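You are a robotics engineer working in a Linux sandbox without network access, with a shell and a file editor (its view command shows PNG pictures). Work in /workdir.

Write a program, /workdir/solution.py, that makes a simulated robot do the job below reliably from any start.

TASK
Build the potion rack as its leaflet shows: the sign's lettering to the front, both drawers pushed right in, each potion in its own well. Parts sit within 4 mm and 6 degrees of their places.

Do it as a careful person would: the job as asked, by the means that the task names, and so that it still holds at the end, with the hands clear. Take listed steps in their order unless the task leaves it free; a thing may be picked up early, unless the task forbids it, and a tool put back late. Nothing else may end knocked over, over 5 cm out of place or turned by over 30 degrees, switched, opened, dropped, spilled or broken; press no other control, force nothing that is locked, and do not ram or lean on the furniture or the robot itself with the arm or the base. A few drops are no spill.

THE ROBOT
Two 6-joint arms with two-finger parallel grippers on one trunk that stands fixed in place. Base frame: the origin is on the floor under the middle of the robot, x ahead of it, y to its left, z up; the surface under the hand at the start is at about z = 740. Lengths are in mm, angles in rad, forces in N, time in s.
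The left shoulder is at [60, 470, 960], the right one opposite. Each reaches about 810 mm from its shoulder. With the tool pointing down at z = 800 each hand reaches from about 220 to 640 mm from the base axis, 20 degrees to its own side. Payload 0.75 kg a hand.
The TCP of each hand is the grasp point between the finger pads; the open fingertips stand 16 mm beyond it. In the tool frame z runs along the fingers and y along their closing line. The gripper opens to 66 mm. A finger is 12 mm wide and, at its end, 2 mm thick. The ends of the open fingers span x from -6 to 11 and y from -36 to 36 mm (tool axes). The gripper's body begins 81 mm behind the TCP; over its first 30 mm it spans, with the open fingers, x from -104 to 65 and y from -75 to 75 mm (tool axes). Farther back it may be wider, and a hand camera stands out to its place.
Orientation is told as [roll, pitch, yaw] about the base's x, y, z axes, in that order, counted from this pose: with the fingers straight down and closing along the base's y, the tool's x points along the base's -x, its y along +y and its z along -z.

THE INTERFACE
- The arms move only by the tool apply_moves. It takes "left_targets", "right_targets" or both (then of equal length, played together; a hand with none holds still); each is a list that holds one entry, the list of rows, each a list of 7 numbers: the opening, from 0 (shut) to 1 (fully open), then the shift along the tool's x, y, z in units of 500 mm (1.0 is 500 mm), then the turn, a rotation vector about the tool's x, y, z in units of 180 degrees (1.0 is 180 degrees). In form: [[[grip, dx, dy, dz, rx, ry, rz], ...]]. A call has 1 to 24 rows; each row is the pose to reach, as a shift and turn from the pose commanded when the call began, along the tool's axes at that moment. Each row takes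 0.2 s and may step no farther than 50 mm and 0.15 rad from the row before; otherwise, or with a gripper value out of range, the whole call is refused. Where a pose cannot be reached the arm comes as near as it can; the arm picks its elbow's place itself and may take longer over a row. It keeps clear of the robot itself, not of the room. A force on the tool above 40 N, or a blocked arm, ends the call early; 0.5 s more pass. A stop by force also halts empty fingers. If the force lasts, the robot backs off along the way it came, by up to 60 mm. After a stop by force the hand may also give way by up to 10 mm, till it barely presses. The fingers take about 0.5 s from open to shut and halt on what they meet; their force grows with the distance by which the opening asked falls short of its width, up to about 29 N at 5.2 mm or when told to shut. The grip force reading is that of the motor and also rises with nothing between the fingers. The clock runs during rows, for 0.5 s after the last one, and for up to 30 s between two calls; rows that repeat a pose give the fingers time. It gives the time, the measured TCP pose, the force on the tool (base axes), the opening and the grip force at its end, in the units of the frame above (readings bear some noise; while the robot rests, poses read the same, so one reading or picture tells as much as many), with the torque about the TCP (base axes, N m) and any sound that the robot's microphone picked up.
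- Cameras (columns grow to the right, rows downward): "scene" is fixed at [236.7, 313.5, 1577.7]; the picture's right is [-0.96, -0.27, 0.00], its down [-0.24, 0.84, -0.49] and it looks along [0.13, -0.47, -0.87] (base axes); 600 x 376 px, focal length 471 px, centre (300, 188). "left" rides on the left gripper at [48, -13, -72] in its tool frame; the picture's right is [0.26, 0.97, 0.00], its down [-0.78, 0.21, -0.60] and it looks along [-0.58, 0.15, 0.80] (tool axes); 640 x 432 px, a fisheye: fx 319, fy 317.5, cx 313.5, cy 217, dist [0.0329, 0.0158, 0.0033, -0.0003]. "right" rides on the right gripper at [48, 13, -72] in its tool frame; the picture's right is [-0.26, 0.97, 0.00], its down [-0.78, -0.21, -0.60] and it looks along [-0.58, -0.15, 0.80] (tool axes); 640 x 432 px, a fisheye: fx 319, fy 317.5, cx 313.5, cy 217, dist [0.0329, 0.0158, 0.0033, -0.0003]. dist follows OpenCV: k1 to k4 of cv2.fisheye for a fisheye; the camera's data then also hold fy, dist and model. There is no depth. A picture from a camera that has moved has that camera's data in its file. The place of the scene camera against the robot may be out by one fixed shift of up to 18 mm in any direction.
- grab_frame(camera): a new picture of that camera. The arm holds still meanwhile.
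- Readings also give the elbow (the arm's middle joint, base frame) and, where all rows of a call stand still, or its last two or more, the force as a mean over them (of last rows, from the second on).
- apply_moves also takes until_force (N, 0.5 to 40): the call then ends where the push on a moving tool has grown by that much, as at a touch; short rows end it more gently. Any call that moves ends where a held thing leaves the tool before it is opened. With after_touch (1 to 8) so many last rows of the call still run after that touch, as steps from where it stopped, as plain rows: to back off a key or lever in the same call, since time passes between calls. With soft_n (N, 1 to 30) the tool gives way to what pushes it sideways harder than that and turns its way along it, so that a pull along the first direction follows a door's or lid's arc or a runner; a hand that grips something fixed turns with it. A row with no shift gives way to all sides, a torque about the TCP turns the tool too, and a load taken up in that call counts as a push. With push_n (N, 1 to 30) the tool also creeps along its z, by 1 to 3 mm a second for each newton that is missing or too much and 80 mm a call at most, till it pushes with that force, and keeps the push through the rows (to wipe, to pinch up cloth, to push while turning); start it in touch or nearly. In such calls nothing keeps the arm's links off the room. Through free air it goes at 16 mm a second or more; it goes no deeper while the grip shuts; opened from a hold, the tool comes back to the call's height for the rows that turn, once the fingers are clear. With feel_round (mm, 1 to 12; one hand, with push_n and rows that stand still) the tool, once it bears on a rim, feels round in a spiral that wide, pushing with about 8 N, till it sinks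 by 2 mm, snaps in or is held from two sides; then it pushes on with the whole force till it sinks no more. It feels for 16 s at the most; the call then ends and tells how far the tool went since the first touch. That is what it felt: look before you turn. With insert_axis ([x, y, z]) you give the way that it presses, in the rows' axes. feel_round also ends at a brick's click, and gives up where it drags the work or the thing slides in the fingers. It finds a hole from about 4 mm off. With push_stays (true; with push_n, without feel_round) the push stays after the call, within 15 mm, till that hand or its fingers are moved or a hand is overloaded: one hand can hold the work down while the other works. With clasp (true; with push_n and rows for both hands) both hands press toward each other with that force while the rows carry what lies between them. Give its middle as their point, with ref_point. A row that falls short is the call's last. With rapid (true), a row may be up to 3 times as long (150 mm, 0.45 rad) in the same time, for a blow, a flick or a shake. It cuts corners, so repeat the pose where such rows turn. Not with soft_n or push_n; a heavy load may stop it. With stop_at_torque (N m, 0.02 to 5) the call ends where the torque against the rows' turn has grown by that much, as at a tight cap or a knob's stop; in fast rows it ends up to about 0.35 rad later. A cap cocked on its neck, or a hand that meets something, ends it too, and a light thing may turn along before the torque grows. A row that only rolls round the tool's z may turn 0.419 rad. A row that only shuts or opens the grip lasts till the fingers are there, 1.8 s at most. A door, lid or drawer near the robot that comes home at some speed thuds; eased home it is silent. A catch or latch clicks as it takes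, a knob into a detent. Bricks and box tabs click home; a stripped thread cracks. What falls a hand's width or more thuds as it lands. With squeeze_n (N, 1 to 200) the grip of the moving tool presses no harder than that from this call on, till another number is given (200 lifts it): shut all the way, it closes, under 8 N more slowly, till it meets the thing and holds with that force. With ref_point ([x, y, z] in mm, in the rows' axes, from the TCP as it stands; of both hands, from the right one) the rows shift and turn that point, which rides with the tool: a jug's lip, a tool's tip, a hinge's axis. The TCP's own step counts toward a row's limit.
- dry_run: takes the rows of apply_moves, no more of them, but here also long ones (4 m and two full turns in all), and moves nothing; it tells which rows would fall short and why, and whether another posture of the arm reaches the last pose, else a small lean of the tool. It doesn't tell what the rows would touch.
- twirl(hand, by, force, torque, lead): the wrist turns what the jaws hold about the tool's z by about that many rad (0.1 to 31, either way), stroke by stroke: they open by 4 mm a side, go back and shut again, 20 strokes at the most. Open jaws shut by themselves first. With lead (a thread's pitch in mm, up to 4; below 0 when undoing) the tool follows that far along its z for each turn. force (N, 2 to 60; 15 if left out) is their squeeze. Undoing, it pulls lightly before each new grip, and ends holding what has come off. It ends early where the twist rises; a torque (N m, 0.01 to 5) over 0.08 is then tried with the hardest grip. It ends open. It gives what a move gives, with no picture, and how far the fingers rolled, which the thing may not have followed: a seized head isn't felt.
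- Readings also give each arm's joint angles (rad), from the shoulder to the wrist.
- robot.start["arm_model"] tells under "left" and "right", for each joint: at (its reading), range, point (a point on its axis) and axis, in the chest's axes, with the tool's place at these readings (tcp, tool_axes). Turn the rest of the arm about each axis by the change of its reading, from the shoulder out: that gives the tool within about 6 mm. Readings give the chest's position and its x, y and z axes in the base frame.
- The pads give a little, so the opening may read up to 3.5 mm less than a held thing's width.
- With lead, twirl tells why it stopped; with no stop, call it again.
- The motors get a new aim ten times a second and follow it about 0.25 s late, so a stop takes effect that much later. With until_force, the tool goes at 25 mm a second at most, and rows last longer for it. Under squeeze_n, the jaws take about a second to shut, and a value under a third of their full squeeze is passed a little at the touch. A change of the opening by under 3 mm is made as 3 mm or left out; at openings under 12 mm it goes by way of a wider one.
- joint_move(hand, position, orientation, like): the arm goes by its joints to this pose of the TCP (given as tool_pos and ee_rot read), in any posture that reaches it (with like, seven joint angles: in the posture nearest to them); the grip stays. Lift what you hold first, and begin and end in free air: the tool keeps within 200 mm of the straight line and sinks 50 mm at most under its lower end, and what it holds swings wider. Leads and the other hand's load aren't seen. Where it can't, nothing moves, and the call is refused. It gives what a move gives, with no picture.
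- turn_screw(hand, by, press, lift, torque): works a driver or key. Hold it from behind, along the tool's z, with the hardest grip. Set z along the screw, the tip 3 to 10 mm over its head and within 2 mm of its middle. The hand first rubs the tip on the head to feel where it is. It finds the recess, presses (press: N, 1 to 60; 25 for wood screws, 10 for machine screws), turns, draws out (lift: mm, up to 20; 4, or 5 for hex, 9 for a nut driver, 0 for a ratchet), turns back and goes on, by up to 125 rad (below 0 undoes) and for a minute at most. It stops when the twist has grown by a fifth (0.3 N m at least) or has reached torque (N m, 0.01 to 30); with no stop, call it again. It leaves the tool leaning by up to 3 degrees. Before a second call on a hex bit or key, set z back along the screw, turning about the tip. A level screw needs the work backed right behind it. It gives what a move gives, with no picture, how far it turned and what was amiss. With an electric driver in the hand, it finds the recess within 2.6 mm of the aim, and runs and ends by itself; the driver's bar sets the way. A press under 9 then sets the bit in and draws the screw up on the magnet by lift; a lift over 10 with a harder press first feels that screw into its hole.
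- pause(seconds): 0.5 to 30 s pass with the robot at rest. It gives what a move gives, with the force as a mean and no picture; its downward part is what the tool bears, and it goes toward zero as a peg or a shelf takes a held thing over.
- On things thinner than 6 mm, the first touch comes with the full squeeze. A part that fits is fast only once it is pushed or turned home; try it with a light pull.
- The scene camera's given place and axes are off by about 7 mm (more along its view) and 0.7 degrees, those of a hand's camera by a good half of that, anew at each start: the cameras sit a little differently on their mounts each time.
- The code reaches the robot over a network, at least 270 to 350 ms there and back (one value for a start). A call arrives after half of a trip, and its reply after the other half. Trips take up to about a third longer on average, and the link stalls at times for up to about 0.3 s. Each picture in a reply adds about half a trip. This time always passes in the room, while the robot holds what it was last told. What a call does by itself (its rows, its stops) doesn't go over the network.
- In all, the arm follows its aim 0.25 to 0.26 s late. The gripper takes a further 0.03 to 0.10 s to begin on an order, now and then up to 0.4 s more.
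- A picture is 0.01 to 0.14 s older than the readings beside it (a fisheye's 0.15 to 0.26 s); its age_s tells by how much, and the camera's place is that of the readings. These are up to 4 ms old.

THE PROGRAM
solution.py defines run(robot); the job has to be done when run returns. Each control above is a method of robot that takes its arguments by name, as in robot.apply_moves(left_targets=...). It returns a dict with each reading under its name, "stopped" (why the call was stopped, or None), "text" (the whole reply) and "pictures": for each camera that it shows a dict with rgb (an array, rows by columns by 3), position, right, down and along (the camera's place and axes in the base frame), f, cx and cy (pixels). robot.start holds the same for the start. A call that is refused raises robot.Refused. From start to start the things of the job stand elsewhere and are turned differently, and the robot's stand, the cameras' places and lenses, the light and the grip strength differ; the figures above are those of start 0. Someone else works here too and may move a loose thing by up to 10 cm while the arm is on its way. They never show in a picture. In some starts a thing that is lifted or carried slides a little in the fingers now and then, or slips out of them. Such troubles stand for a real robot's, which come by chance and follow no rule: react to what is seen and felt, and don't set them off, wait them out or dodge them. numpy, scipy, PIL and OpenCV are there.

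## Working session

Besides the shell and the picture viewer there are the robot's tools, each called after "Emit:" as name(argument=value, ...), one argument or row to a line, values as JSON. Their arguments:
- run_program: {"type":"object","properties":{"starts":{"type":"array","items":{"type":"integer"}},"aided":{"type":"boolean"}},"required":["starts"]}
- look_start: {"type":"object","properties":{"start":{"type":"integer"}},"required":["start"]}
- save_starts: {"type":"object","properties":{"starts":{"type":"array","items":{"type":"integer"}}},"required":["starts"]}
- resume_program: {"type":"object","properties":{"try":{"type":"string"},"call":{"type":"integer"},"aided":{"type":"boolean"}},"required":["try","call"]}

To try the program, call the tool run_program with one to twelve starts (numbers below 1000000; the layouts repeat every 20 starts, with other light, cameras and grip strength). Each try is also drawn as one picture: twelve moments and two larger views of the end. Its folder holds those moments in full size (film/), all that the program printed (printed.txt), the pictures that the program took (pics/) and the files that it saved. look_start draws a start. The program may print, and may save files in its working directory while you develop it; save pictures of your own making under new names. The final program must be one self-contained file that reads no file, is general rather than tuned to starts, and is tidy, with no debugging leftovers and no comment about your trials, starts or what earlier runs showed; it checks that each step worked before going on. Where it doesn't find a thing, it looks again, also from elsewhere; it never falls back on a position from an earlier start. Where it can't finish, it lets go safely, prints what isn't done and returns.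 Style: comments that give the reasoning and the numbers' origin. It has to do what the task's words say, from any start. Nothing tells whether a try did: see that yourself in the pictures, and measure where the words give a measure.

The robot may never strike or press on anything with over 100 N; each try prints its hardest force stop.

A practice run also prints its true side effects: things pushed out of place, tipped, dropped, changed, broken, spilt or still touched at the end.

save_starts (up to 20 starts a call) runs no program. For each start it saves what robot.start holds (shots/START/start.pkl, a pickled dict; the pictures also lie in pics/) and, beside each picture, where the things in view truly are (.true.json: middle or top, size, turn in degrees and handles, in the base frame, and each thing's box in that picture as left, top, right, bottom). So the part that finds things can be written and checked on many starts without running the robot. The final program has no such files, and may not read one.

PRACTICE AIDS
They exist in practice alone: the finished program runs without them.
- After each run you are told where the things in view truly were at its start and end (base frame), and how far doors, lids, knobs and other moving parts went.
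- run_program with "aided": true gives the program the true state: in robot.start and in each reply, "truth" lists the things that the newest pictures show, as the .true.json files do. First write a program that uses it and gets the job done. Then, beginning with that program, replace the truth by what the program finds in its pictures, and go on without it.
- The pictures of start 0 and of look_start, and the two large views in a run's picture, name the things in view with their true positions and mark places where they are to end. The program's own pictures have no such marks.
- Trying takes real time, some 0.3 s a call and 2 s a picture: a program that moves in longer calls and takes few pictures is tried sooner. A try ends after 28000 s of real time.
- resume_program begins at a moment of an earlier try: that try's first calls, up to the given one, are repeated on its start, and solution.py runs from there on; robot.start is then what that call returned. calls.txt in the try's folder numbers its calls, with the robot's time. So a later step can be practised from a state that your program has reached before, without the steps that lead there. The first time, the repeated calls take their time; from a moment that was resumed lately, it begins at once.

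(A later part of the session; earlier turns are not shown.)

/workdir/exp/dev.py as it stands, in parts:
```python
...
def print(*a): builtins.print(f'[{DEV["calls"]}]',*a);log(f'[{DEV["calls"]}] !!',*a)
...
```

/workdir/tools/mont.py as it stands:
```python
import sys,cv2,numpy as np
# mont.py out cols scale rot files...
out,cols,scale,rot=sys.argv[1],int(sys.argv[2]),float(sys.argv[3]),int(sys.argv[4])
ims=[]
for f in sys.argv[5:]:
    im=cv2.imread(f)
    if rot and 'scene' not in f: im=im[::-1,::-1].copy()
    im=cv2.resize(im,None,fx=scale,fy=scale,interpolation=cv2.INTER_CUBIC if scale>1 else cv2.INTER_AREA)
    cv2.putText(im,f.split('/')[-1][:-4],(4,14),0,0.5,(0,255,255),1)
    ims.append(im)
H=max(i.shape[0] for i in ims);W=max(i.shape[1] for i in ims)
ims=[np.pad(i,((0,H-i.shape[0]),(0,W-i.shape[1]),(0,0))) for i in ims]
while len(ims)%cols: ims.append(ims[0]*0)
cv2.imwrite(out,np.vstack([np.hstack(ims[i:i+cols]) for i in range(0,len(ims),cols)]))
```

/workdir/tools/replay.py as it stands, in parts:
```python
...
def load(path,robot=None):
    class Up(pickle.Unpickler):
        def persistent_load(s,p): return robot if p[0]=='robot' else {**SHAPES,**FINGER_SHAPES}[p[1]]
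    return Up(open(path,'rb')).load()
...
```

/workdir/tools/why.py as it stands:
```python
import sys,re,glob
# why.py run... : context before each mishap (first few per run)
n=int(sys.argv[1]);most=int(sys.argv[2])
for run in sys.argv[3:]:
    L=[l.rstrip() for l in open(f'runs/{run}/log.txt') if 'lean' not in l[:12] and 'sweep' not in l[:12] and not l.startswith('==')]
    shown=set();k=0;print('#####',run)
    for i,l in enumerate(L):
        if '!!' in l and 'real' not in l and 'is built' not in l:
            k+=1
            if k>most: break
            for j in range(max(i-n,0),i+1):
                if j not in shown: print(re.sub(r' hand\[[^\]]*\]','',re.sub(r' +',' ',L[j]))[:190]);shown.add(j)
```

```bash
cd /workdir && cat tmp/dropfuzz.py; cat tmp/why.py; ./py - <<'E'
import json,glob
seen=set()
for s in range(20):
    fs=glob.glob(f'shots/{s}/**/*.true.json',recursive=True)
    P=L=None
    for f in fs:
        d=json.load(open(f)); d=d if isinstance(d,list) else d.get('things',d)
        for t in d:
            if 'plinth' in t['name']: P=t
            if 'leaflet' in t['name']: L=t
    if P and L:
        print(s,[round(a-b) for a,b in zip(L['middle'],P['middle'])],L.get('size'),L.get('turn'),{k:v for k,v in L.items() if k not in('middle','size','name','box')})
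    else: print(s,'none')
E
```

```text
"""Offline: a part falls near where it was lifted; does the planner get it into its place?"""
import sys
args=sys.argv[1:];sys.argv=sys.argv[:1]
exec(open('/workdir/tmp/sim.py').read().split("if __name__")[0])
import io,contextlib
from scipy.optimize import minimize
def leaflet_body(b,r):
    T=shift(r.uniform(150,200),r.uniform(-90,70),-9)@turn(EZ,r.uniform(-8,8))
    rings=[box((x,x+3),(-200,200),(z,z),'wood')[0] for x,z in((0,0),(140,270))]
    return Body('leaflet',T,Shape([],[(*rings,'wood')]),b.plinth)
BENCH=Shape([],[box((-230,600),(-900,900),(-60,-9),'wood')])
def rest(b,p,T,r,hold=0.0006):
    obs=[(o.shape,o.pose) for o in b.things if o is not p and o.parent is not b.arms[0].hand and o.parent is not b.arms[1].hand]+[(BENCH,b.plinth.pose),(b.leaflet.shape,b.leaflet.pose)]
    com=p.shape.wires.mean(0)
    def pen(T):
        e=0;c=apply(T,p.shape.middle)
        for s,W in obs:
            if np.linalg.norm(apply(W,s.middle)-c)>s.radius+p.shape.radius: continue
            R=inv(W)@T
            for A,B,M in (p.shape,s,R),(s,p.shape,inv(R)):
                q=apply(M,A.wires);q=q[((q>B.low)&(q<B.high)).all(1)]
                if len(q): e+=(np.minimum(B.gaps(q).min(1),0)**2).sum()
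        return e
    def lower(T):
        while pen(T)>0.3: T=shift(z=3)@T
        while pen(shift(z=-1)@T)<0.3: T=shift(z=-1)@T
        return T
    for it in range(60):  # quasi-static roll: small random turns and slides that lower the middle
        if it==0: T=lower(T);step=8.
        c=apply(T,com);best=(c[2]-0.02,None)
        for _ in range(10):
            U=shift(*r.normal(0,step/8,2))@pose(c,rot(r.normal(0,step*DEG,3)*(1,1,.3)))@shift(*-c)@T
            lo,hi=-step*2,step*2
            if pen(shift(z=hi)@U)>0.3: continue
            for _ in range(7):
                m=(lo+hi)/2
                if pen(shift(z=m)@U)>0.3: lo=m
                else: hi=m
            U=shift(z=hi)@U
            if apply(U,com)[2]<best[0]: best=(apply(U,com)[2],U)
        if best[1] is None:
            step/=2
            if step<0.4: break
        else: T=best[1];step=min(step*1.3,10)
    return T
def make(seed,kind):
    r=np.random.default_rng(seed);st=int(r.integers(20));b=setup(st);b.leaflet=leaflet_body(b,r)
    steps=leaflet_steps(b.plinth)
    places=[pl for s in steps for pl in (s if r.random()<.5 else s[::-1])]
    if kind=='side': places[:2]=steps[0][::-1] if r.random()<.7 else steps[0]
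    k=r.choice([i for i,pl in enumerate(places) if pl.name.split()[-1]==kind])
    def next_part(pl):
        ps=[p for p in b.parts if p.name==pl.name and not p.place]
        return min(ps,key=lambda p:p.pose[0,3]+r.normal(0,20))
    for pl in places[:k]:
        p=next_part(pl);p.lay(pl.pose,.3,.3);settle_in(p,pl)
    pl=places[k];p=next_part(pl);p.origin=p.pose
    c=apply(p.pose,p.shape.middle);goal=apply(pl.pose,p.shape.middle)
    d=unit((goal-c)*(1,1,0))*min(r.exponential(25),150)+np.r_[r.normal(0,35 if kind=='potion' else 12,2),0]
    R=p.pose[:3,:3]
    if kind in('side','divider','sign'):
        ax=R[:,1] if kind=='sign' else R[:,0];sg=r.choice((-1,1));R=rot(ax*sg*70*DEG)@R
        d=d+np.cross(ax*sg,EZ)*(p.shape.middle[2]*.9)
    elif r.random()<{'tread':.3,'drawer':.5,'potion':.95}[kind]:
        R=rot(R[:,0 if kind=='drawer' and r.random()<.5 else 1]*r.choice((-90,90,180) if kind!='potion' else (-90,90))*DEG)@R
    R=rot(r.normal(0,(6,6,180 if kind=='potion' else 18))*DEG)@R
    T=pose(c+d+EZ*60,R)@shift(*-p.shape.middle)
    p.lay(rest(b,p,T,r),.3,.3)
    step=next(s for s in steps if pl in s)
    return b,p,step,r,st
def trial(seed,kind):
    b,p,step,r,st=make(seed,kind)
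    def show(): return f"mid{apply(inv(b.plinth.pose)@p.pose,p.shape.middle).round().astype(int).tolist()} x{(p.pose[:3,0]*10).round().astype(int).tolist()} z{(p.pose[:3,2]*10).round().astype(int).tolist()}".replace(' ','')
    head=f'{kind} {seed} L{st} {show()}';OUT.clear();t=time.time();res='LOOP'
    if gap(p.shape,shift(z=2)@p.pose,BENCH,b.plinth.pose)<0 or apply(inv(b.plinth.pose)@p.pose,p.shape.middle)[0]<-228: return print(head,'off the bench')
    for k in range(14):
        try: advance(b,[q for q in step if not q.part])
        except Mishap as e: OUT.append(f'!!{e}');[get_clear(b,a) for a in b.arms]
        except Stuck as e: OUT.append(f'!!STUCK {e}');res='STUCK';break
        for q in b.parts:
            if q.doubtful and q.parent is None and not q.place:
                q.lay(rest(b,q,shift(z=3)@q.pose,r),.3,.3);q.doubtful=False
                if q is p: OUT.append('@'+show())
        if p.place: res='ok';break
    open(f'/workdir/tmp/fz/{kind}{seed}.txt','w').write(head+'\n'+'\n'.join(o for o in OUT if not re.match(r'\d+/',o)))
    acts=''.join({'PICK':'p','SEAT':'S','HAND':'h','PUT ':'u','DRAG':'d','AWKW':'a','LOWE':'l'}.get(o[:4],'!' if o[:2]=='!!' else '') for o in OUT)
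    print(head,res,acts,f'{time.time()-t:.0f}s',flush=True)
_drag=drag_clear
def drag_clear(b,p):
    ok=_drag(b,p);OUT.append(f'DRAG {p.name}' if ok else 'nodrag');return ok
_awk=awkward_pickup
def awkward_pickup(b,p):
    h=_awk(b,p);OUT.append(f'AWKW {p.name}' if h else 'noawk');return h
def lower_to_touch(arm):
    OUT.append('LOWER');arm.play([arm.error.joints_for(shift(z=-LIFT)@arm.hand.pose)]);let_go(arm)
if __name__=='__main__':
    for seed in range(int(args[1]),int(args[2])):
        for kind in args[0].split(','): trial(seed,kind)
import sys
a=sys.argv[1:];sys.argv=sys.argv[:1]
exec(open('/workdir/tmp/dropfuzz.py').read().split("if __name__=='__main__':\n    for seed")[0])
for c in a:
    kind,seed=c.split(':');b,p,step,r,st=make(int(seed),kind)
    print(c,'P',b.plinth.pose[:2,3],'leaflet',b.leaflet.local[:2,3].round(),'x range',apply(inv(b.plinth.pose)@p.pose,p.shape.corners).min(0).round(),apply(inv(b.plinth.pose)@p.pose,p.shape.corners).max(0).round())
    res=collections.Counter()
    for arm in b.arms:
        for g in grasps_of(p.name):
            for twin in symmetries_of(p.name):
                T=p.pose@twin@g.tool
                if T[2,2]>0.1: continue
                f=posture_flaw(arm,np.array([T@shift(z=-k) for k in (0,25,60)]+[shift(z=35)@T])).max()
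                if f==np.inf: continue
                sh=hand_shape(arm.kinematics.hand_sign,g.wide)
                gs={o.name:min(gap(sh,T@shift(z=-k),o.shape,o.pose) for k in (0,25,60)) for o in b.obstacles(p)}
                res[arm.name[0],tuple(g.pinch.round().astype(int).tolist()),g.width,','.join(k[:4] for k in gs if gs[k]<1)]+=1
    for k,v in sorted(res.items(),key=lambda kv:len(kv[0][3]))[:7]: print('    ',k,v)
    print('   drags',len(list(useful_drags(b,p))))
0 none
1 none
2 none
3 noneTraceback (most recent call last):
  File "<stdin>", line 12, in <module>
KeyError: 'middle'
```

```bash
cd /workdir && ls runs/043_start1001/pics | tail -32 | tr '\n' ' '; sed -n '325,375p' runs/043_start1001/calls.txt | tr '\n' ';'
```

```text
373_right.json 373_right.png 375_right.json 375_right.png 379_right.json 379_right.png 392_left.json 392_left.png 397_right.json 397_right.png 399_right.json 399_right.png 401_right.json 401_right.png 404_right.json 404_right.png 406_right.json 406_right.png 408_right.json 408_right.png 410_right.json 410_right.png 413_right.json 413_right.png 415_right.json 415_right.png 417_right.json 417_right.png 419_right.json 419_right.png 422_right.json 422_right.png 325 716.7 s apply_moves;326 722.0 s apply_moves;327 722.4 s grab_frame;328 727.3 s apply_moves;329 727.7 s grab_frame;330 738.7 s apply_moves;331 739.0 s grab_frame;332 764.9 s apply_moves;333 766.5 s apply_moves;334 766.8 s grab_frame;335 769.0 s apply_moves;336 770.7 s apply_moves;337 772.0 s apply_moves;338 773.3 s apply_moves;339 775.1 s apply_moves;340 778.8 s apply_moves;341 781.5 s apply_moves;342 783.6 s apply_moves;343 789.5 s apply_moves;344 791.6 s apply_moves;345 797.4 s apply_moves;346 798.5 s apply_moves;347 798.9 s grab_frame;348 805.4 s apply_moves;349 806.7 s apply_moves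;350 812.0 s apply_moves;351 812.4 s grab_frame;352 817.4 s apply_moves;353 817.7 s grab_frame;354 830.0 s apply_moves;355 830.3 s grab_frame;356 860.1 s apply_moves;357 860.4 s grab_frame;358 865.5 s apply_moves;359 865.8 s grab_frame;360 877.5 s apply_moves;361 877.9 s grab_frame;362 902.9 s apply_moves;363 903.3 s grab_frame;364 908.3 s apply_moves;365 908.7 s grab_frame;366 921.1 s apply_moves;367 921.5 s grab_frame;368 950.8 s apply_moves;369 951.1 s grab_frame;370 956.1 s apply_moves;371 956.6 s grab_frame;372 968.4 s apply_moves;373 968.7 s grab_frame;374 996.3 s apply_moves;375 997.5 s apply_moves;
```

```bash
cd /workdir && ./py - <<'E'
import json,glob
for s in range(20):
    fs=glob.glob(f'shots/{s}/**/*.true.json',recursive=True)
    P=L=None
    for f in fs:
        d=json.load(open(f)); d=d if isinstance(d,list) else d.get('things',d)
        for t in d:
            if 'plinth' in str(t.get('name')): P=t
            if 'leaflet' in str(t.get('name')): L=t
    if P and L:
        print(s,{k:v for k,v in P.items() if 'middle' in k},{k:v for k,v in L.items() if k not in('name','box') and 'box' not in k})
E
ls runs/043_start1001/pics | grep png | tail -22 | tr '\n' ' '; cd runs/043_start1001/pics; /workdir/py /workdir/tools/mont.py /workdir/tmp/m.png 3 0.7 1 $(ls *.png | tail -19 | head -12)
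```

```text
4 {} {'centre': [734.0, -14.0, 873.0], 'size': [420.0, 193.0, 265.0], 'yaw': -90.0, 'tilt': 0, 'foot_top_z': [740.0, 1005.0]}
7 {} {'centre': [687.0, -77.0, 873.0], 'size': [420.0, 193.0, 265.0], 'yaw': -84.0, 'tilt': 0, 'foot_top_z': [740.0, 1005.0]}
8 {} {'centre': [781.0, -122.0, 873.0], 'size': [420.0, 193.0, 265.0], 'yaw': -89.0, 'tilt': 0, 'foot_top_z': [740.0, 1005.0]}
9 {} {'centre': [728.0, 136.0, 873.0], 'size': [420.0, 193.0, 265.0], 'yaw': -87.0, 'tilt': 0, 'foot_top_z': [740.0, 1005.0]}
11 {} {'centre': [700.0, 52.0, 873.0], 'size': [420.0, 193.0, 265.0], 'yaw': -90.0, 'tilt': 0, 'foot_top_z': [740.0, 1005.0]}
12 {} {'centre': [717.0, 28.0, 873.0], 'size': [420.0, 193.0, 265.0], 'yaw': -98.0, 'tilt': 0, 'foot_top_z': [740.0, 1005.0]}
15 {} {'centre': [704.0, 29.0, 873.0], 'size': [420.0, 193.0, 265.0], 'yaw': -91.0, 'tilt': 0, 'foot_top_z': [740.0, 1005.0]}
16 {} {'centre': [704.0, -139.0, 873.0], 'size': [420.0, 193.0, 265.0], 'yaw': -92.0, 'tilt': 0, 'foot_top_z': [740.0, 1005.0]}
17 {} {'centre': [723.0, 13.0, 873.0], 'size': [420.0, 193.0, 265.0], 'yaw': -84.0, 'tilt': 0, 'foot_top_z': [740.0, 1005.0]}
347_right.png 349_right.png 351_right.png 354_right.png 366_left.png 371_right.png 373_right.png 375_right.png 379_right.png 392_left.png 397_right.png 399_right.png 401_right.png 404_right.png 406_right.png 408_right.png 410_right.png 413_right.png 415_right.png 417_right.png 419_right.png 422_right.png 
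```

View /workdir/tmp/m.png

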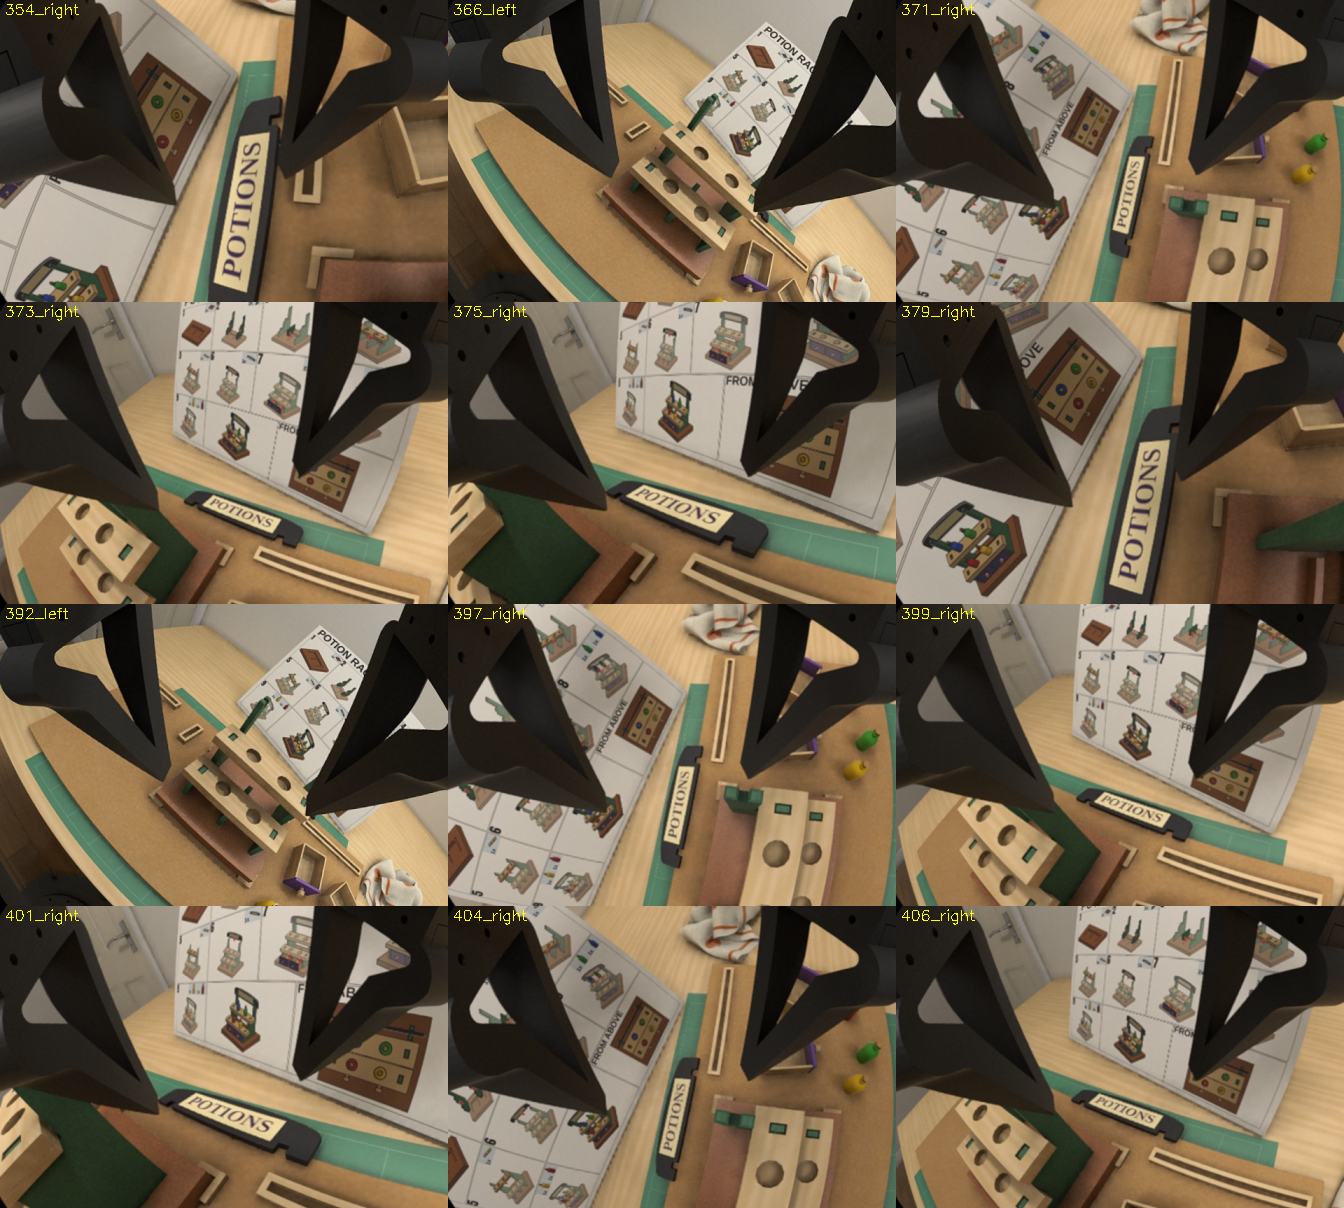

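```bash
cd /workdir/runs/043_start1001/pics; /workdir/py /workdir/tools/mont.py /workdir/tmp/m.png 3 0.6 1 $(ls *.png | tail -28 | head -9); sed -n '300,325p' ../calls.txt | tr '\n' ';'; cat /workdir/tmp/sim.py | head -70
```

```text
300 617.7 s grab_frame;301 620.6 s apply_moves;302 622.1 s apply_moves;303 623.3 s joint_move;304 628.2 s apply_moves;305 628.5 s grab_frame;306 632.6 s apply_moves;307 632.9 s grab_frame;308 645.3 s apply_moves;309 645.6 s grab_frame;310 675.1 s apply_moves;311 675.5 s grab_frame;312 677.7 s apply_moves;313 679.3 s apply_moves;314 680.6 s apply_moves;315 681.9 s apply_moves;316 683.6 s apply_moves;317 688.9 s apply_moves;318 691.5 s apply_moves;319 698.0 s apply_moves;320 701.5 s apply_moves;321 707.2 s apply_moves;322 708.5 s apply_moves;323 708.9 s grab_frame;324 715.4 s apply_moves;325 716.7 s apply_moves;"""Whole job with perfect kinematics and no pictures: tests the planners."""
import sys,re,glob
src=''.join(re.sub(r'^from [a-y]_\w+ import \*\n+','',open(f).read(),flags=re.M)+'\n' for f in sorted(glob.glob('/workdir/src/[a-y]_*.py')))
exec(compile(src,'sol','exec'))
import pickle,json,time
np.set_printoptions(precision=1,suppress=True,linewidth=200)
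KIND={'stepped side':'side','drawer divider':'divider','bottle tread':'tread','herb drawer':'drawer','potions sign':'sign'}
def truthpose(t): return shift(t['centre'][0],t['centre'][1],t['foot_top_z'][0])@turn(EZ,t['yaw']+90)
def tw(T): t=to_twist(T);return np.r_[t[:3],t[3:]/DEG]
class Fake:
    def __init__(s,st): s.start=pickle.load(open(f'/workdir/shots/{st}/start.pkl','rb'))
def truth(st):
    th={}
    for c in ['scene','left','right']:
        for t in json.load(open(f'/workdir/shots/{st}/pics/000_{c}.true.json'))['things']: th[(t['name'],tuple(t['centre']))]=t
    return list(th.values())
def setup(st):
    b=Bench(Fake(st));parts=[]
    for t in truth(st):
        n=KIND.get(t['name'],t['name'])
        if n=='potion rack plinth': b.plinth.local=truthpose(t)
        elif n in SHAPES: p=Part(n);p.lay(truthpose(t),.3,.3);parts.append(p)
    if not any(p.name=='divider' for p in parts): p=Part('divider');p.lay(b.plinth.pose@shift(60,148,0),.5,.5);parts.append(p)
    b.parts=parts;b.missing=[];return b
OUT=[]
sits_from_two_sides=lambda b,p,pl:True
def _play(self,postures,force=None,**k):
    self.q=np.array(postures[-1]);self.read=self.kinematics.tool(self.q);self.hand.local=self.error.true_pose(self.q)
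    if not self.held: self.width=self.opening;self.set_fingers(self.width)
Arm.play=_play;Arm.resync=lambda s:None
def _grip(self,o):
    self.opening=o;self.width=o if o else max(getattr(self,'want',1)-1,0);self.set_fingers(self.width)
Arm.grip=_grip
_close=close_on
def close_on(b,p,h): h.arm.want=h.grasp.width;return _close(b,p,h)
def _look(self,arm,part=None,picture=None):
    if part: part.support=(50,1.0)
    if part:
        v=self.view(arm,self.robot.start['pictures'][arm.name]);e=Edges(v,self.bodies,self.things);w=np.minimum(e.contrast/4,1)**2
        n=w[e.owner==self.bodies.index(part)].sum();m=w[np.isin(e.owner,[self.bodies.index(x) for x in self.landmarks])].sum()
        part.seen=n>=10;OUT.append(f'{n:.0f}/{m:.0f}')
Bench.look=_look
def _run(self):
    self.land=None
    for d in (self.way.before(20),self.way.entry,self.way.end):
        self.arm.play([self.arm.error.joints_for(self.tool(d))]);self.bench.look(self.arm,self.part)
    return True
Seating.run=_run
def desc(h,where=None):
    g=h.grasp;s=f"{h.arm.name[0].upper()} {h.flaw:.1f} p{g.pinch.round()}"
    if where is not None:
        T=where@h.twin@g.tool;s+=f" z{(T[:3,2]*10).round()} c{(T[:3,0]*10).round()} s{h.arm.kinematics.stretch(T):.0f}"
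    return re.sub(' +',' ',s.replace('. ',' ').replace('.]',']').replace('-0 ','0 ').replace('[ ','['))
def announce(name,fn):
    old=globals()[name]
    def new(*a,**k):
        OUT.append(fn(*a,**k));return old(*a,**k)
    globals()[name]=new
announce('pick_up',lambda b,p,h:f'PICK {desc(h,p.pose)}')
announce('seat',lambda b,p,h,pl:f'SEAT {desc(h,pl.pose)}')
announce('hand_over',lambda b,p,g,t,m:f'HANDOVER {desc(t,m)}')
announce('put_down',lambda b,a,s:f'PUT {tw(inv(b.plinth.pose)@s)[[0,1,5]]}')
announce('push_drawer',lambda b,d,pl:'PUSH')
def simulate(b,verbose=True):
    import os
    steps=leaflet_steps(b.plinth);res=[]
    for step in steps[:int(os.environ.get("N",9))]:
        for _ in step:
            t=time.time();OUT.clear();before=[p for p in step if not p.part]
            for k in range(8):
```

View /workdir/tmp/m.png

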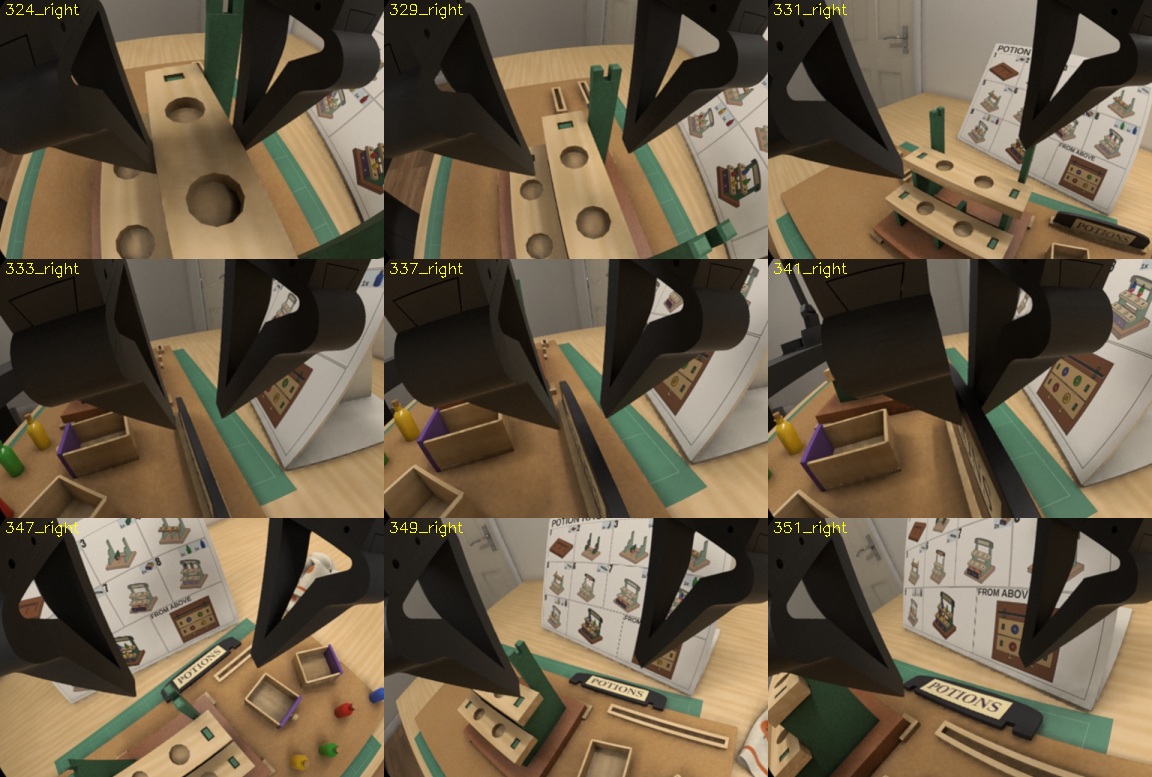

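```bash
cd /workdir && cat src/j_find.py | sed -n '1,135p'; sed -n '/^class View/,/^class Edges/p' src/c_vision.py
```

```text
from i_act import *

# ----------------------------------------------------------------------------
# Finding things that may be anywhere
# ----------------------------------------------------------------------------

BEARINGS = unit(RANDOM.normal(size=(400, 3)))


@functools.lru_cache(None)
def skin_of(name):
    """Points spread evenly over a shape, their normals and materials, and the area that each shows to each bearing."""
    shape, found = SHAPES[name], []
    for eye in shape.middle + 2000 * BEARINGS[:100]:
        rays = unit(shape.middle + RANDOM.uniform(-1, 1, (80, 3)) * shape.radius - eye)
        depth, solid, normal = shape.cast(eye, rays)
        hit = depth < np.inf
        found.append(np.column_stack([eye + rays[hit] * depth[hit, None], normal[hit], shape.materials[solid[hit]]]))
    found = RANDOM.permutation(np.vstack(found))[:200]
    points, normals = found[:, :3], found[:, 3:6]
    free = np.array([shape.cast(point + 0.1 * normal, BEARINGS)[0] == np.inf for point, normal in zip(points, normals)])
    area = np.maximum(normals @ BEARINGS.T, 0) * free
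    return points, normals, found[:, 6].astype(int), (area / (area.mean(1, keepdims=True) + 0.03)).T


def within(area, points):
    return ((points > area[0]) & (points < area[1])).all(-1)


def density(tone, mean, deviation):
    """A normal density over the tones, bar a constant. Whole faces vary less than their rims, hence the 0.7."""
    return np.exp(-0.5 * (((tone - mean) / (0.7 * deviation)) ** 2).sum(-1)) / (0.7 * deviation).prod(-1)


class Clues:
    """What the colours of one picture, at half its size, tell about things that aren't known yet.

    A pixel speaks for a material as far as its colour is likelier for that than for what else could be
    there: the known thing at that pixel, or whatever is common in the picture.
    """

    def __init__(self, view, known):
        self.view, coarse = view, view.rgb[::2, ::2]
        self.width, self.pixels = coarse.shape[1], 2.0 * np.indices(coarse.shape[:2])[::-1].reshape(2, -1).T
        self.rays, self.tone = view.rays(self.pixels), tones(coarse).reshape(-1, 3) - view.cast
        self.densities = np.array([[density(self.tone, mean, deviation * slack)
                                    for mean, deviation in zip(means, TONE_SPREAD)]
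                                   for means, slack in zip(TONES, TONE_SLACK)], np.float32)
        cell = TONE_SPREAD[0] / 2
        bins = tuple(((self.tone - self.tone.min(0)) / cell).astype(int).T)
        counts = np.zeros(np.max(bins, 1) + 1)
        np.add.at(counts, bins, 1)
        self.common = (gaussian_filter(counts, 1)[bins] / len(self.tone) + 1e-5) * (2 * np.pi) ** 1.5 / cell.prod()
        self.otherwise, self.depth = self.common.copy(), np.full(len(self.tone), np.inf)
        self.explain(known)

    def explain(self, bodies):
        depth, _, material, upward, _ = self.view.render(bodies, self.pixels)
        nearer = depth < self.depth
        self.depth[nearer] = depth[nearer]
        self.otherwise[nearer] = (self.common + density(self.tone, *expected_tones(material, upward)))[nearer] / 2

    def promising_rays(self, name, area, count):
        eye, rays = self.view.camera.pose[:3, 3], self.rays
        ground = eye + rays * (BOARD_LEVEL - eye[2]) / np.minimum(rays[:, 2:], -0.01)
        odds = self.densities[np.unique(SHAPES[name].materials)].max((0, 1)) / self.otherwise
        counted = self.view.shows(self.pixels) & within(area, ground[:, :2])
        promise = np.log(np.maximum(odds, 1)) ** 3 * counted + 1e-12
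        return rays[RANDOM.choice(len(promise), count, p=promise / promise.sum())]

    def rate(self, name, axes, origins):
        """The evidence that the thing would account for in each pose, weighted by its share of the picture."""
        points, normals, materials, areas = skin_of(name)
        eye = self.view.camera.pose
        sight = points @ (eye[:3, :3].T @ axes).transpose(0, 2, 1) + apply(inv(eye), origins)[:, None]
        distance, pixels = np.linalg.norm(sight, axis=2), self.view.project(sight)
        shown = self.view.shows(pixels)
        index = (pixels * shown[..., None] / 2 + 0.5).astype(int) @ (1, self.width)
        shown &= distance < self.depth[index] + 10
        bearing = (((eye[:3, 3] - origins)[:, None] @ axes)[:, 0] - SHAPES[name].middle) @ BEARINGS.T
        odds = self.densities[materials, (axes[:, 2] @ normals.T < 0.7).astype(int), index] / self.otherwise[index]
        return (areas[bearing.argmax(1)] * shown * np.log(0.05 + odds) / distance).sum(1)


class Search:
    """Finds parts in a few pictures: their colours suggest poses, and their edges decide among them.

    A guess is a row of: resting face, x and y of the middle, yaw, two angles of lean, and a height over the surface.
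    """

    def __init__(self, views, board, things):
        self.views, self.things = views, [board, *things]
        self.ground = Body("ground", board.pose, SHAPES["ground"])
        self.clues = [Clues(view, [self.ground, *self.things]) for view in views]
        # On a 5 mm grid: the heights of all that a part could rest on, and those of the broad surfaces alone.
        grid = np.stack([*np.mgrid[0:800:5, -700:700:5], np.full((160, 280), BOARD_LEVEL - 9)], -1).reshape(-1, 3)
        eye, heights = np.array([400, 0, 1e4]), grid[:, 2]
        for body in self.things:
            reach = body.shape.cast(apply(inv(body.pose), eye), unit(grid - eye) @ body.pose[:3, :3])[0]
            heights = np.maximum(heights, eye[2] + reach * unit(grid - eye)[:, 2])
        self.tops = cv2.dilate(heights.reshape(160, 280), np.ones((3, 3)))
        self.levels = cv2.dilate(cv2.erode(heights.reshape(160, 280), np.ones((7, 7))), np.ones((9, 9)))

    def _poses(self, name, rests, guesses, perched):
        """A perched part rests on the highest thing under any of it, others on the broad surface under their middle."""
        def cells(points):
            return tuple(np.moveaxis(np.clip((points + (0, 700)) / 5 + 0.5, 0, (159, 279)).astype(int), -1, 0))

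        shape = SHAPES[name]
        axes = Rotation.from_euler("zxy", guesses[:, 3:6]).as_matrix() @ rests[guesses[:, 0].astype(int)]
        if perched:
            skin = (skin_of(name)[0][:100] - shape.middle) @ axes.transpose(0, 2, 1)
            heights = (self.tops[cells(guesses[:, None, 1:3] + skin[..., :2])] - skin[..., 2]).max(1) + guesses[:, 6]
        else:
            lowest = (axes[:, 2] @ (shape.corners - shape.middle).T).min(1)
            heights = self.levels[cells(guesses[:, 1:3])] - lowest + np.abs(guesses[:, 6])
        return axes, np.column_stack([guesses[:, 1:3], heights]) - axes @ shape.middle

    def _first_guesses(self, name, area, rests, lean, perched, clues, count=1000):
        """Each one puts some point of the thing on some promising pixel."""
        rays, eye = clues.promising_rays(name, area, count), clues.view.camera.pose[:3, 3]
        guesses = np.column_stack([RANDOM.integers(len(rests), size=count), np.zeros((count, 2)),
                                   RANDOM.uniform(-np.pi, np.pi, count),
                                   RANDOM.normal(0, (DEG, DEG, 0.6), (count, 3)) * lean])
        points = RANDOM.choice(skin_of(name)[0], count)[..., None]
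        for _ in range(3):
            axes, origins = self._poses(name, rests, guesses, perched)
            at = origins + (axes @ points)[..., 0]
            guesses[:, 1:3] += (eye + rays * (at[:, 2:] - eye[2]) / np.minimum(rays[:, 2:], -0.2) - at)[:, :2]
        return guesses

    def _rate(self, name, area, rests, guesses, perched):
        axes, origins = self._poses(name, rests, guesses, perched)
        evidence = sum(clues.rate(name, axes, origins) for clues in self.clues)
        return np.where(within(area, guesses[:, 1:3]), evidence, -np.inf)
class View:
    """One picture with its lens and the body of its camera (x right, y down, z along)."""

    def __init__(self, picture, camera, cast=(0, 0, 0)):
        self.camera, self.cast, self.foreground = camera, np.array(cast, float), []
        # The lens blurs light, not grey values: edges are only unbiased with the gamma undone.
        self.light = cv2.GaussianBlur(np.asarray(picture["rgb"], np.float32) ** GAMMA, (0, 0), 0.6)
        self.rgb = self.light ** (1 / GAMMA)
        self.focal = np.array([picture["f"], picture.get("fy", picture["f"])])
        self.centre = np.array([picture["cx"], picture["cy"]])
        self.bend = np.array([1, *picture["dist"]]) if picture.get("model") == "fisheye" else None
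        self.size = np.array(self.rgb.shape[1::-1])

    def freeze(self, foreground, doubt):
        """Keeps the camera, and the bodies that hid part of the picture, where they were when it was taken."""
        self.camera = Body(self.camera.name, self.camera.pose, doubt=doubt)
        self.foreground = [Body(body.name, inv(self.camera.pose) @ body.pose, body.shape, self.camera)
                           for body in foreground]
        return self

    def _radius(self, angle):
        if self.bend is None:
            return np.tan(np.minimum(angle, 1.5))
        return angle * np.polyval(self.bend[::-1], angle ** 2)

    def project(self, points):
        """Pixels of points that are given in the camera's frame."""
        off_axis = np.hypot(points[..., 0], points[..., 1]) + 1e-9
        scale = self._radius(np.arctan2(off_axis, points[..., 2])) / off_axis
        return points[..., :2] * scale[..., None] * self.focal + self.centre

    def pixels(self, points):
        return self.project(apply(inv(self.camera.pose), points))

    def rays(self, pixels):
        """Unit rays through pixels, in the base frame."""
        flat = (pixels - self.centre) / self.focal
        radius = np.linalg.norm(flat, axis=-1, keepdims=True) + 1e-9
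        angles = np.linspace(0, 1.45, 600)
        angle = np.interp(radius, self._radius(angles), angles)
        return np.concatenate([flat / radius * np.sin(angle), np.cos(angle)], -1) @ self.camera.pose[:3, :3].T

    def shows(self, pixels, border=4):
        """The fisheye's corners are black beyond 1.13 focal lengths from the centre."""
        inside = ((pixels > border) & (pixels < self.size - 1 - border)).all(-1)
        return inside & (np.linalg.norm((pixels - self.centre) / self.focal, axis=-1) < 1.11)

    def sample(self, pixels):
        grid = np.asarray(pixels, np.float32).reshape(-1, pixels.shape[-2], 2)
        colours = cv2.remap(self.light, grid, None, cv2.INTER_LINEAR, borderMode=cv2.BORDER_REPLICATE)
        return colours.reshape(*pixels.shape[:-1], 3)

    def render(self, bodies, pixels):
        """What the model shows at pixels: depth, body, material, upward part of the normal, roughness."""
        rays, eye = self.rays(pixels), self.camera.pose[:3, 3]
        depth, upward = np.full(len(rays), np.inf), np.zeros(len(rays))
        owner, material, rough = np.full(len(rays), -1), np.full(len(rays), -1), np.zeros(len(rays), bool)
        for index, body in enumerate([*bodies, *self.foreground]):
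            where, shape = body.pose, body.shape
            to_middle = apply(where, shape.middle) - eye
            slack = to_middle @ to_middle - shape.radius ** 2
            near = np.flatnonzero(rays @ to_middle > (np.sqrt(slack) if slack > 0 else -np.inf))
            if len(near):
                reach, solid, normal = shape.cast(apply(inv(where), eye), rays[near] @ where[:3, :3])
                nearer = reach < depth[near]
                near, solid = near[nearer], solid[nearer]
                depth[near], owner[near], upward[near] = reach[nearer], index, normal[nearer] @ where[2, :3]
                material[near], rough[near] = shape.materials[solid], shape.is_rough[solid]
        return depth, owner, material, upward, rough


class Edges:
```

```bash
cd /workdir && cat tools/replay.py; sed -n '1,40p' src/b_shapes.py | cut -c1-140; ls runs | tail -30 | tr '\n' ' '; ls runs/042_*/ | head -30 | tr '\n' ' '
```

```text
"""Offline access to a dev run: state(run, call) -> bench at the last checkpoint; pic(run, call) -> (arm name, picture)."""
from off import *
import builtins,re,sys
builtins.CLASSES=globals()
def calls(run,pre,ext): return sorted(int(re.search(pre+r'(\d+)',f).group(1)) for f in glob.glob(f'{run}/{pre}*.{ext}'))
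def load(path,robot=None):
    class Up(pickle.Unpickler):
        def persistent_load(s,p): return robot if p[0]=='robot' else {**SHAPES,**FINGER_SHAPES}[p[1]]
    return Up(open(path,'rb')).load()
def state(run,call):
    n=max(c for c in calls(run,'state','pkl') if c<=call)
    return load(f'{run}/state{n}.pkl')[0]
def pic(run,call):
    fs=sorted((f for f in glob.glob(run+'/pics/*.png') if '/000_' not in f),key=lambda f:int(f.split('/')[-1].split('_')[0]));k=[int(l.split()[0]) for l in open(run+'/calls.txt') if 'grab_frame' in l].index(call)
    p=json.load(open(fs[k][:-3]+'json'));p['rgb']=cv2.imread(fs[k])[...,::-1].copy()
    return ('left' if 'left' in os.path.basename(fs[k]) else 'right'),p
def draw(view,edges=None,scale=1.5,flip=True):
    im=cv2.resize(np.clip(view.rgb[...,::-1],0,255).astype('u1'),None,fx=scale,fy=scale,interpolation=cv2.INTER_CUBIC)
    if edges is not None and len(edges.owner):
        off=edges.offsets();pl,w,_=edges.match(off,0.8)
        for p,ww in zip(edges.pixels+off[:,None]*edges.across,w):
            cv2.circle(im,tuple(((p+.5)*scale*16-8).astype(int)),16 if scale<2.5 else 28,(255,255,0) if ww>0.45 else (255,0,255),-1,cv2.LINE_AA,4)
    return im[::-1,::-1].copy() if flip else im
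def grid(ims,cols,path):
    ims=list(ims);H=max(i.shape[0] for i in ims);W=max(i.shape[1] for i in ims)
    ims=[np.pad(i,((0,H-i.shape[0]),(0,W-i.shape[1]),(0,0))) for i in ims]
    while len(ims)%cols: ims.append(ims[0]*0)
    cv2.imwrite(path,np.vstack([np.hstack(ims[i:i+cols]) for i in range(0,len(ims),cols)]))
from a_geom import *

# ----------------------------------------------------------------------------
# Shapes of the kit and of the gripper, built from convex solids
# ----------------------------------------------------------------------------

# Colours of faces that look up and of upright ones, as the hand cameras show them in neutral
# light. Slots and wells are drawn as flat patches of their own, darker colour.
COLOURS = {
    "board": ((202, 151, 92), (110, 75, 38)),
    "mat": ((108, 152, 113), (108, 152, 113)),
    "bench": ((222, 180, 120), (130, 100, 62)),
    "plinth": ((209, 143, 98), (95, 52, 26)),
    "slot": ((62, 32, 20), (62, 32, 20)),
    "green": ((92, 128, 92), (50, 72, 45)),
    "wood": ((248, 206, 143), (132, 99, 58)),
    "floor": ((190, 157, 111), (132, 99, 58)),
    "hole": ((80, 57, 32), (80, 57, 32)),
    "well": ((155, 122, 80), (155, 122, 80)),
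    "purple": ((150, 110, 175), (72, 43, 76)),
    "sign": ((96, 87, 78), (45, 34, 25)),
    "label": ((265, 245, 200), (142, 112, 72)),
    "cork": ((218, 168, 102), (148, 106, 56)),
    "red potion": ((195, 48, 35), (143, 38, 22)),
    "yellow potion": ((232, 183, 30), (170, 125, 18)),
    "green potion": ((68, 158, 52), (55, 105, 30)),
    "blue potion": ((62, 95, 180), (56, 66, 115)),
    "black": ((45, 42, 40), (35, 32, 30)),
}
MATERIAL = {name: index for index, name in enumerate(COLOURS)}
PATCH = 0.02  # thickness of a flat patch: it only has to win against the face under it


def box(x, y, z, material):
    """A solid is two or more rings of corners, joined point by point, and a material."""
    ring = [(x[0], y[0]), (x[1], y[0]), (x[1], y[1]), (x[0], y[1])]
    return [(*p, z[0]) for p in ring], [(*p, z[1]) for p in ring], material


def about(middle, width):
037_start316 037_start317 037_start318 038_start320 038_start322 038_start324 038_start326 038_start329 038_start334 038_start337 038_start338 039_start329 040_start329 041_start329 042_start341 042_start346 042_start348 042_start349 042_start353 042_start356 043_start1000 043_start1001 043_start1002 043_start1003 043_start1004 043_start1005 043_start1006 043_start1007 043_start1008 043_start1009 runs/042_start341/: calls.txt film film.png fit0000.jpg fit0006.jpg fit0009.jpg fit0012.jpg fit0016.jpg fit0020.jpg fit0025.jpg fit0028.jpg fit0030.jpg fit0034.jpg fit0036.jpg fit0040.jpg fit0047.jpg fit0049.jpg fit0051.jpg fit0054.jpg fit0061.jpg fit0064.jpg fit0067.jpg fit0069.jpg fit0077.jpg fit0087.jpg fit0091.jpg fit0093.jpg fit0096.jpg fit0099.jpg 
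```

```bash
cd /workdir && cat exp/dev.py | head -80; ls runs/042_start341 | grep -v jpg | tr '\n' ' '; sed -n '/^def tones/,/^class Body/p' src/c_vision.py | head -40; cat exp/drop.py exp/drop2.py
```

```text
import pickle, time, traceback, builtins, sys, os
np.set_printoptions(precision=1,suppress=True,linewidth=200)
LOG=open('log.txt','w')
def log(*a): builtins.print(*a,file=LOG,flush=True)
def print(*a): builtins.print(f'[{DEV["calls"]}]',*a);log(f'[{DEV["calls"]}] !!',*a)
def P(x,y,z,r=0,p=0,w=0): return shift(x,y,z)@turn(EZ,w)@turn(EY,p)@turn(EX,r)@pose(axes=FINGERS_DOWN)
def tw(T): t=to_twist(T);return np.r_[t[:3],t[3:]/DEG]
def overlay(view,edges,scale=1.5):
    im=cv2.resize(np.clip(view.rgb[...,::-1],0,255).astype('u1'),None,fx=scale,fy=scale,interpolation=cv2.INTER_CUBIC)
    if edges is not None and len(edges.owner):
        off=edges.offsets();pl,w,_=edges.match(off,0.8)
        for p,ww in zip(edges.pixels+off[:,None]*edges.across,w):
            cv2.circle(im,tuple(((p+.5)*scale*16-8).astype(int)),16,(255,255,0) if ww>0.45 else (255,0,255),-1,cv2.LINE_AA,4)
    return im[::-1,::-1].copy() if view.bend is not None else im
CAP=1500
DEV=dict(t0=time.time(),n=0,calls=0,truth=None,fit=None,P=None,seen={})
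KIND={'stepped side':'side','drawer divider':'divider','bottle tread':'tread','herb drawer':'drawer','potions sign':'sign'}
def truthpose(t): return shift(t['centre'][0],t['centre'][1],t['foot_top_z'][0])@turn(EZ,t['yaw']+90)
def _truth(T):
    DEV['truth']=T
    for t in T:
        if t['name']=='potion rack plinth': DEV['P']=truthpose(t)
class Spy:
    def __init__(s,robot): s.robot=robot;s.start=robot.start;s.Refused=robot.Refused;_truth(robot.start.get('truth') or [])
    def __getattr__(s,name):
        def call(**k):
            try: r=getattr(s.robot,name)(**k)
            except s.Refused as e: print('REFUSED',name,e);raise
            DEV['calls']+=1;DEV['reply']=r
            if DEV['calls']>CAP or time.time()-DEV['t0']>2400: raise RuntimeError('CAP')
            if r.get('truth'): _truth(r['truth'])
            if 'out of reach' in r.get('text',''): log('   SHORT',[l for l in r['text'].split('\n') if 'out of reach' in l])
            if r.get('stopped'): log('   STOPPED',DEV['calls'],r['stopped'])
            for l in r.get('text','').split('\n'):
                if 'sound' in l.lower() or 'heard' in l.lower(): log('   SOUND',DEV['calls'],l)
            return r
        return call
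def after(cls,name,fn):
    old=getattr(cls,name)
    def new(self,*a,**k):
        r=old(self,*a,**k);fn(self,r,*a,**k);return r
    setattr(cls,name,new)
def announce(name,fn):
    old=globals()[name]
    def new(*a,**k):
        log(f'[{DEV["calls"]}] {name}',fn(*a,**k));return old(*a,**k)
    globals()[name]=new
def _note(self,r,reply):
    self.force=np.array(reply[self.name+'_wrist_force'])
    q=np.delete(reply[self.name+'_joint angles'],2)
    if np.abs(q-self.q).max()>0.05: print('POSTURE DIFFERS',q.tolist(),self.q.round(3).tolist())
after(Arm,'note',_note)
_keep=Bench.keep
def keep(self,arm,fit):
    DEV['fit']=fit
    for e in fit.edges: cv2.imwrite(f'fit{DEV["calls"]:04d}.jpg',overlay(e.view,e),[cv2.IMWRITE_JPEG_QUALITY,85])
    DEV['before']=arm.error.true_pose(arm.q);DEV['raw']={p:p.pose for p in self.parts};_keep(self,arm,fit)
Bench.keep=keep
def terr(b,part):
    T=[t for t in DEV['truth'] or [] if KIND.get(t['name'],t['name'])==part.name]
    if not T or DEV['P'] is None: return ''
    c=apply(DEV['P']@inv(b.plinth.pose)@part.pose,part.shape.middle);t=min(T,key=lambda t:np.linalg.norm(t['centre']-c));return f' err{c-t["centre"]}'
def _look(self,ok,arm,part=None,picture=None):
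    f=DEV['fit'];S=lambda *p:'%d,%.2f'%f.support(*p)
    s=f'   look{DEV["calls"]} {arm.name[0]} marks={S(*self.landmarks)} hand{tw(inv(DEV["before"])@arm.hand.pose)}'
    if part:
        s+=f' {part.name}={S(part)}'
        if part.parent is arm.hand: s+=f' w={arm.width} slid{np.array(apart(arm.grasp.tool,inv(part.local)))}'
        s+=f' at{tw(inv(self.plinth.pose)@part.pose)}'+terr(self,part)
    log(s,*[f'{p.name}:{S(p)}' for p in self.parts if p is not part and f.misses(p,0.5,15)],*['DOUBT:'+p.name for p in self.parts if p.doubtful])
after(Bench,'look',_look)
after(Seating,'lean',lambda self,r,*a,**k:log(f'      lean{DEV["calls"]} cmd{self.command} now{self.displacement} F{self.arm.force} depth {self.depth(self.displacement):.1f}'))
after(Seating,'run',lambda self,r:(log if r else print)('    seating',self.place.title,'->',r,self.displacement))
_sweep=Seating.sweep
def sweep(self,*a): log('    sweep',a,self.displacement);return _sweep(self,*a)
Seating.sweep=sweep
def desc(h,where=None):
    g=h.grasp;s=f"{h.arm.name[0].upper()} {h.flaw:.1f} p{g.pinch.round()}"
    if where is not None:
        T=where@h.twin@g.tool;s+=f" z{(T[:3,2]*10).round()} cam{(T[:3,0]*10).round()} str{h.arm.kinematics.stretch(T):.0f}"
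calls.txt film film.png log.txt pics printed.txt snap105.pkl snap132.pkl snap135.pkl snap146.pkl snap150.pkl snap154.pkl snap156.pkl snap165.pkl snap176.pkl snap194.pkl snap20.pkl snap221.pkl snap224.pkl snap239.pkl snap242.pkl snap245.pkl snap247.pkl snap252.pkl snap260.pkl snap47.pkl snap49.pkl snap61.pkl snap64.pkl snap67.pkl snap69.pkl snap77.pkl snap87.pkl solution.py state107.pkl state148.pkl state180.pkl state182.pkl state197.pkl state22.pkl state240.pkl state264.pkl state62.pkl state9.pkl state91.pkl state93.pkl def tones(rgb):
    """Log brightness and two log colour ratios: light and colour cast only shift them."""
    red, green, blue = np.moveaxis(np.log(np.asarray(rgb, np.float32) + 10), -1, 0)
    return np.stack([(red + green + blue) / 3, red - green, green - blue], -1)


GAMMA = 1.5  # with this exponent, tabs and their slots measure the same from both sides
TONES = tones(list(COLOURS.values()))  # material, (facing up, upright), tone
TONE_SPREAD = np.array([[0.22, 0.07, 0.10], [0.38, 0.13, 0.20]])  # upright faces take on the colours round them
GLASS = np.array(["potion" in name for name in COLOURS])
TONE_SLACK = np.where(GLASS, 2.2, [1.5 if name in ("slot", "hole", "well", "purple", "label") else 1.0
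                                   for name in COLOURS])


def expected_tones(materials, upward):
    share = np.clip(upward, 0, 1)[:, None]
    mean = TONES[materials, 0] * share + TONES[materials, 1] * (1 - share)
    return mean, (TONE_SPREAD[0] * share + TONE_SPREAD[1] * (1 - share)) * TONE_SLACK[materials, None]


def likeness(tone, mean, deviation):
    """1 for the expected colour, falling off slowly enough to forgive shadows and gloss."""
    return 1 / (1 + (((tone - mean) / deviation) ** 2).sum(-1) / 9) ** 2


class View:
    """One picture with its lens and the body of its camera (x right, y down, z along)."""

    def __init__(self, picture, camera, cast=(0, 0, 0)):
        self.camera, self.cast, self.foreground = camera, np.array(cast, float), []
        # The lens blurs light, not grey values: edges are only unbiased with the gamma undone.
        self.light = cv2.GaussianBlur(np.asarray(picture["rgb"], np.float32) ** GAMMA, (0, 0), 0.6)
        self.rgb = self.light ** (1 / GAMMA)
        self.focal = np.array([picture["f"], picture.get("fy", picture["f"])])
        self.centre = np.array([picture["cx"], picture["cy"]])
        self.bend = np.array([1, *picture["dist"]]) if picture.get("model") == "fisheye" else None
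        self.size = np.array(self.rgb.shape[1::-1])

    def freeze(self, foreground, doubt):
        """Keeps the camera, and the bodies that hid part of the picture, where they were when it was taken."""
DROPS=collections.Counter({'side':2,'divider':1})
NSTEPS=2
_travel=travel
def travel(b,arm,tool):
    part=arm.held
    if 'rng' not in DEV: DEV['rng']=np.random.default_rng(int(abs(sum(b.robot.start['left_tool_pos'])*1000))+SEED)
    if part and DROPS[part.name]>0 and not getattr(part,'dropped',0):
        part.dropped=1;DROPS[part.name]-=1
        arm.resync();path=plan_path(b,arm,arm.error.joints_for(tool))
        if path is not None:
            k=min(int(DEV['rng'].choice([5,5,6,6,7,8,8,10,14,22])),len(path));arm.trim[:]=0
            arm.play(path[:k]);print('DROP',part.name,'row',k,'of',len(path),'at',tw(inv(b.plinth.pose)@part.pose))
            arm.grip(min(arm.grasp.width+14,66));arm.aim_is_exact=arm.aim_is_exact
            raise Mishap('dropped')
    return _travel(b,arm,tool)
SEED=0
_find_rack=find_rack
def build(bench,steps):
    find_missing(bench,find_rack(bench))
    for step in steps[:NSTEPS]:
        turns=0
        while places:=[p for p in step if not p.part]:
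            turns+=1
            try:
                if turns>12*len(step): raise Stuck('too many')
                take_stock(bench);advance(bench,places)
            except Mishap as e:
                print(e)
                if "can't find" in str(e): turns+=5
            except Stuck as e:
                print('SKIP',places[0].title,e);withdraw(bench);bench.missing.clear();break
    inspect(bench,steps)
DROPS=collections.Counter({'tread':2,'sign':1,'drawer':1,'red potion':1,'blue potion':1,'green potion':1,'yellow potion':1})
NSTEPS=9
```

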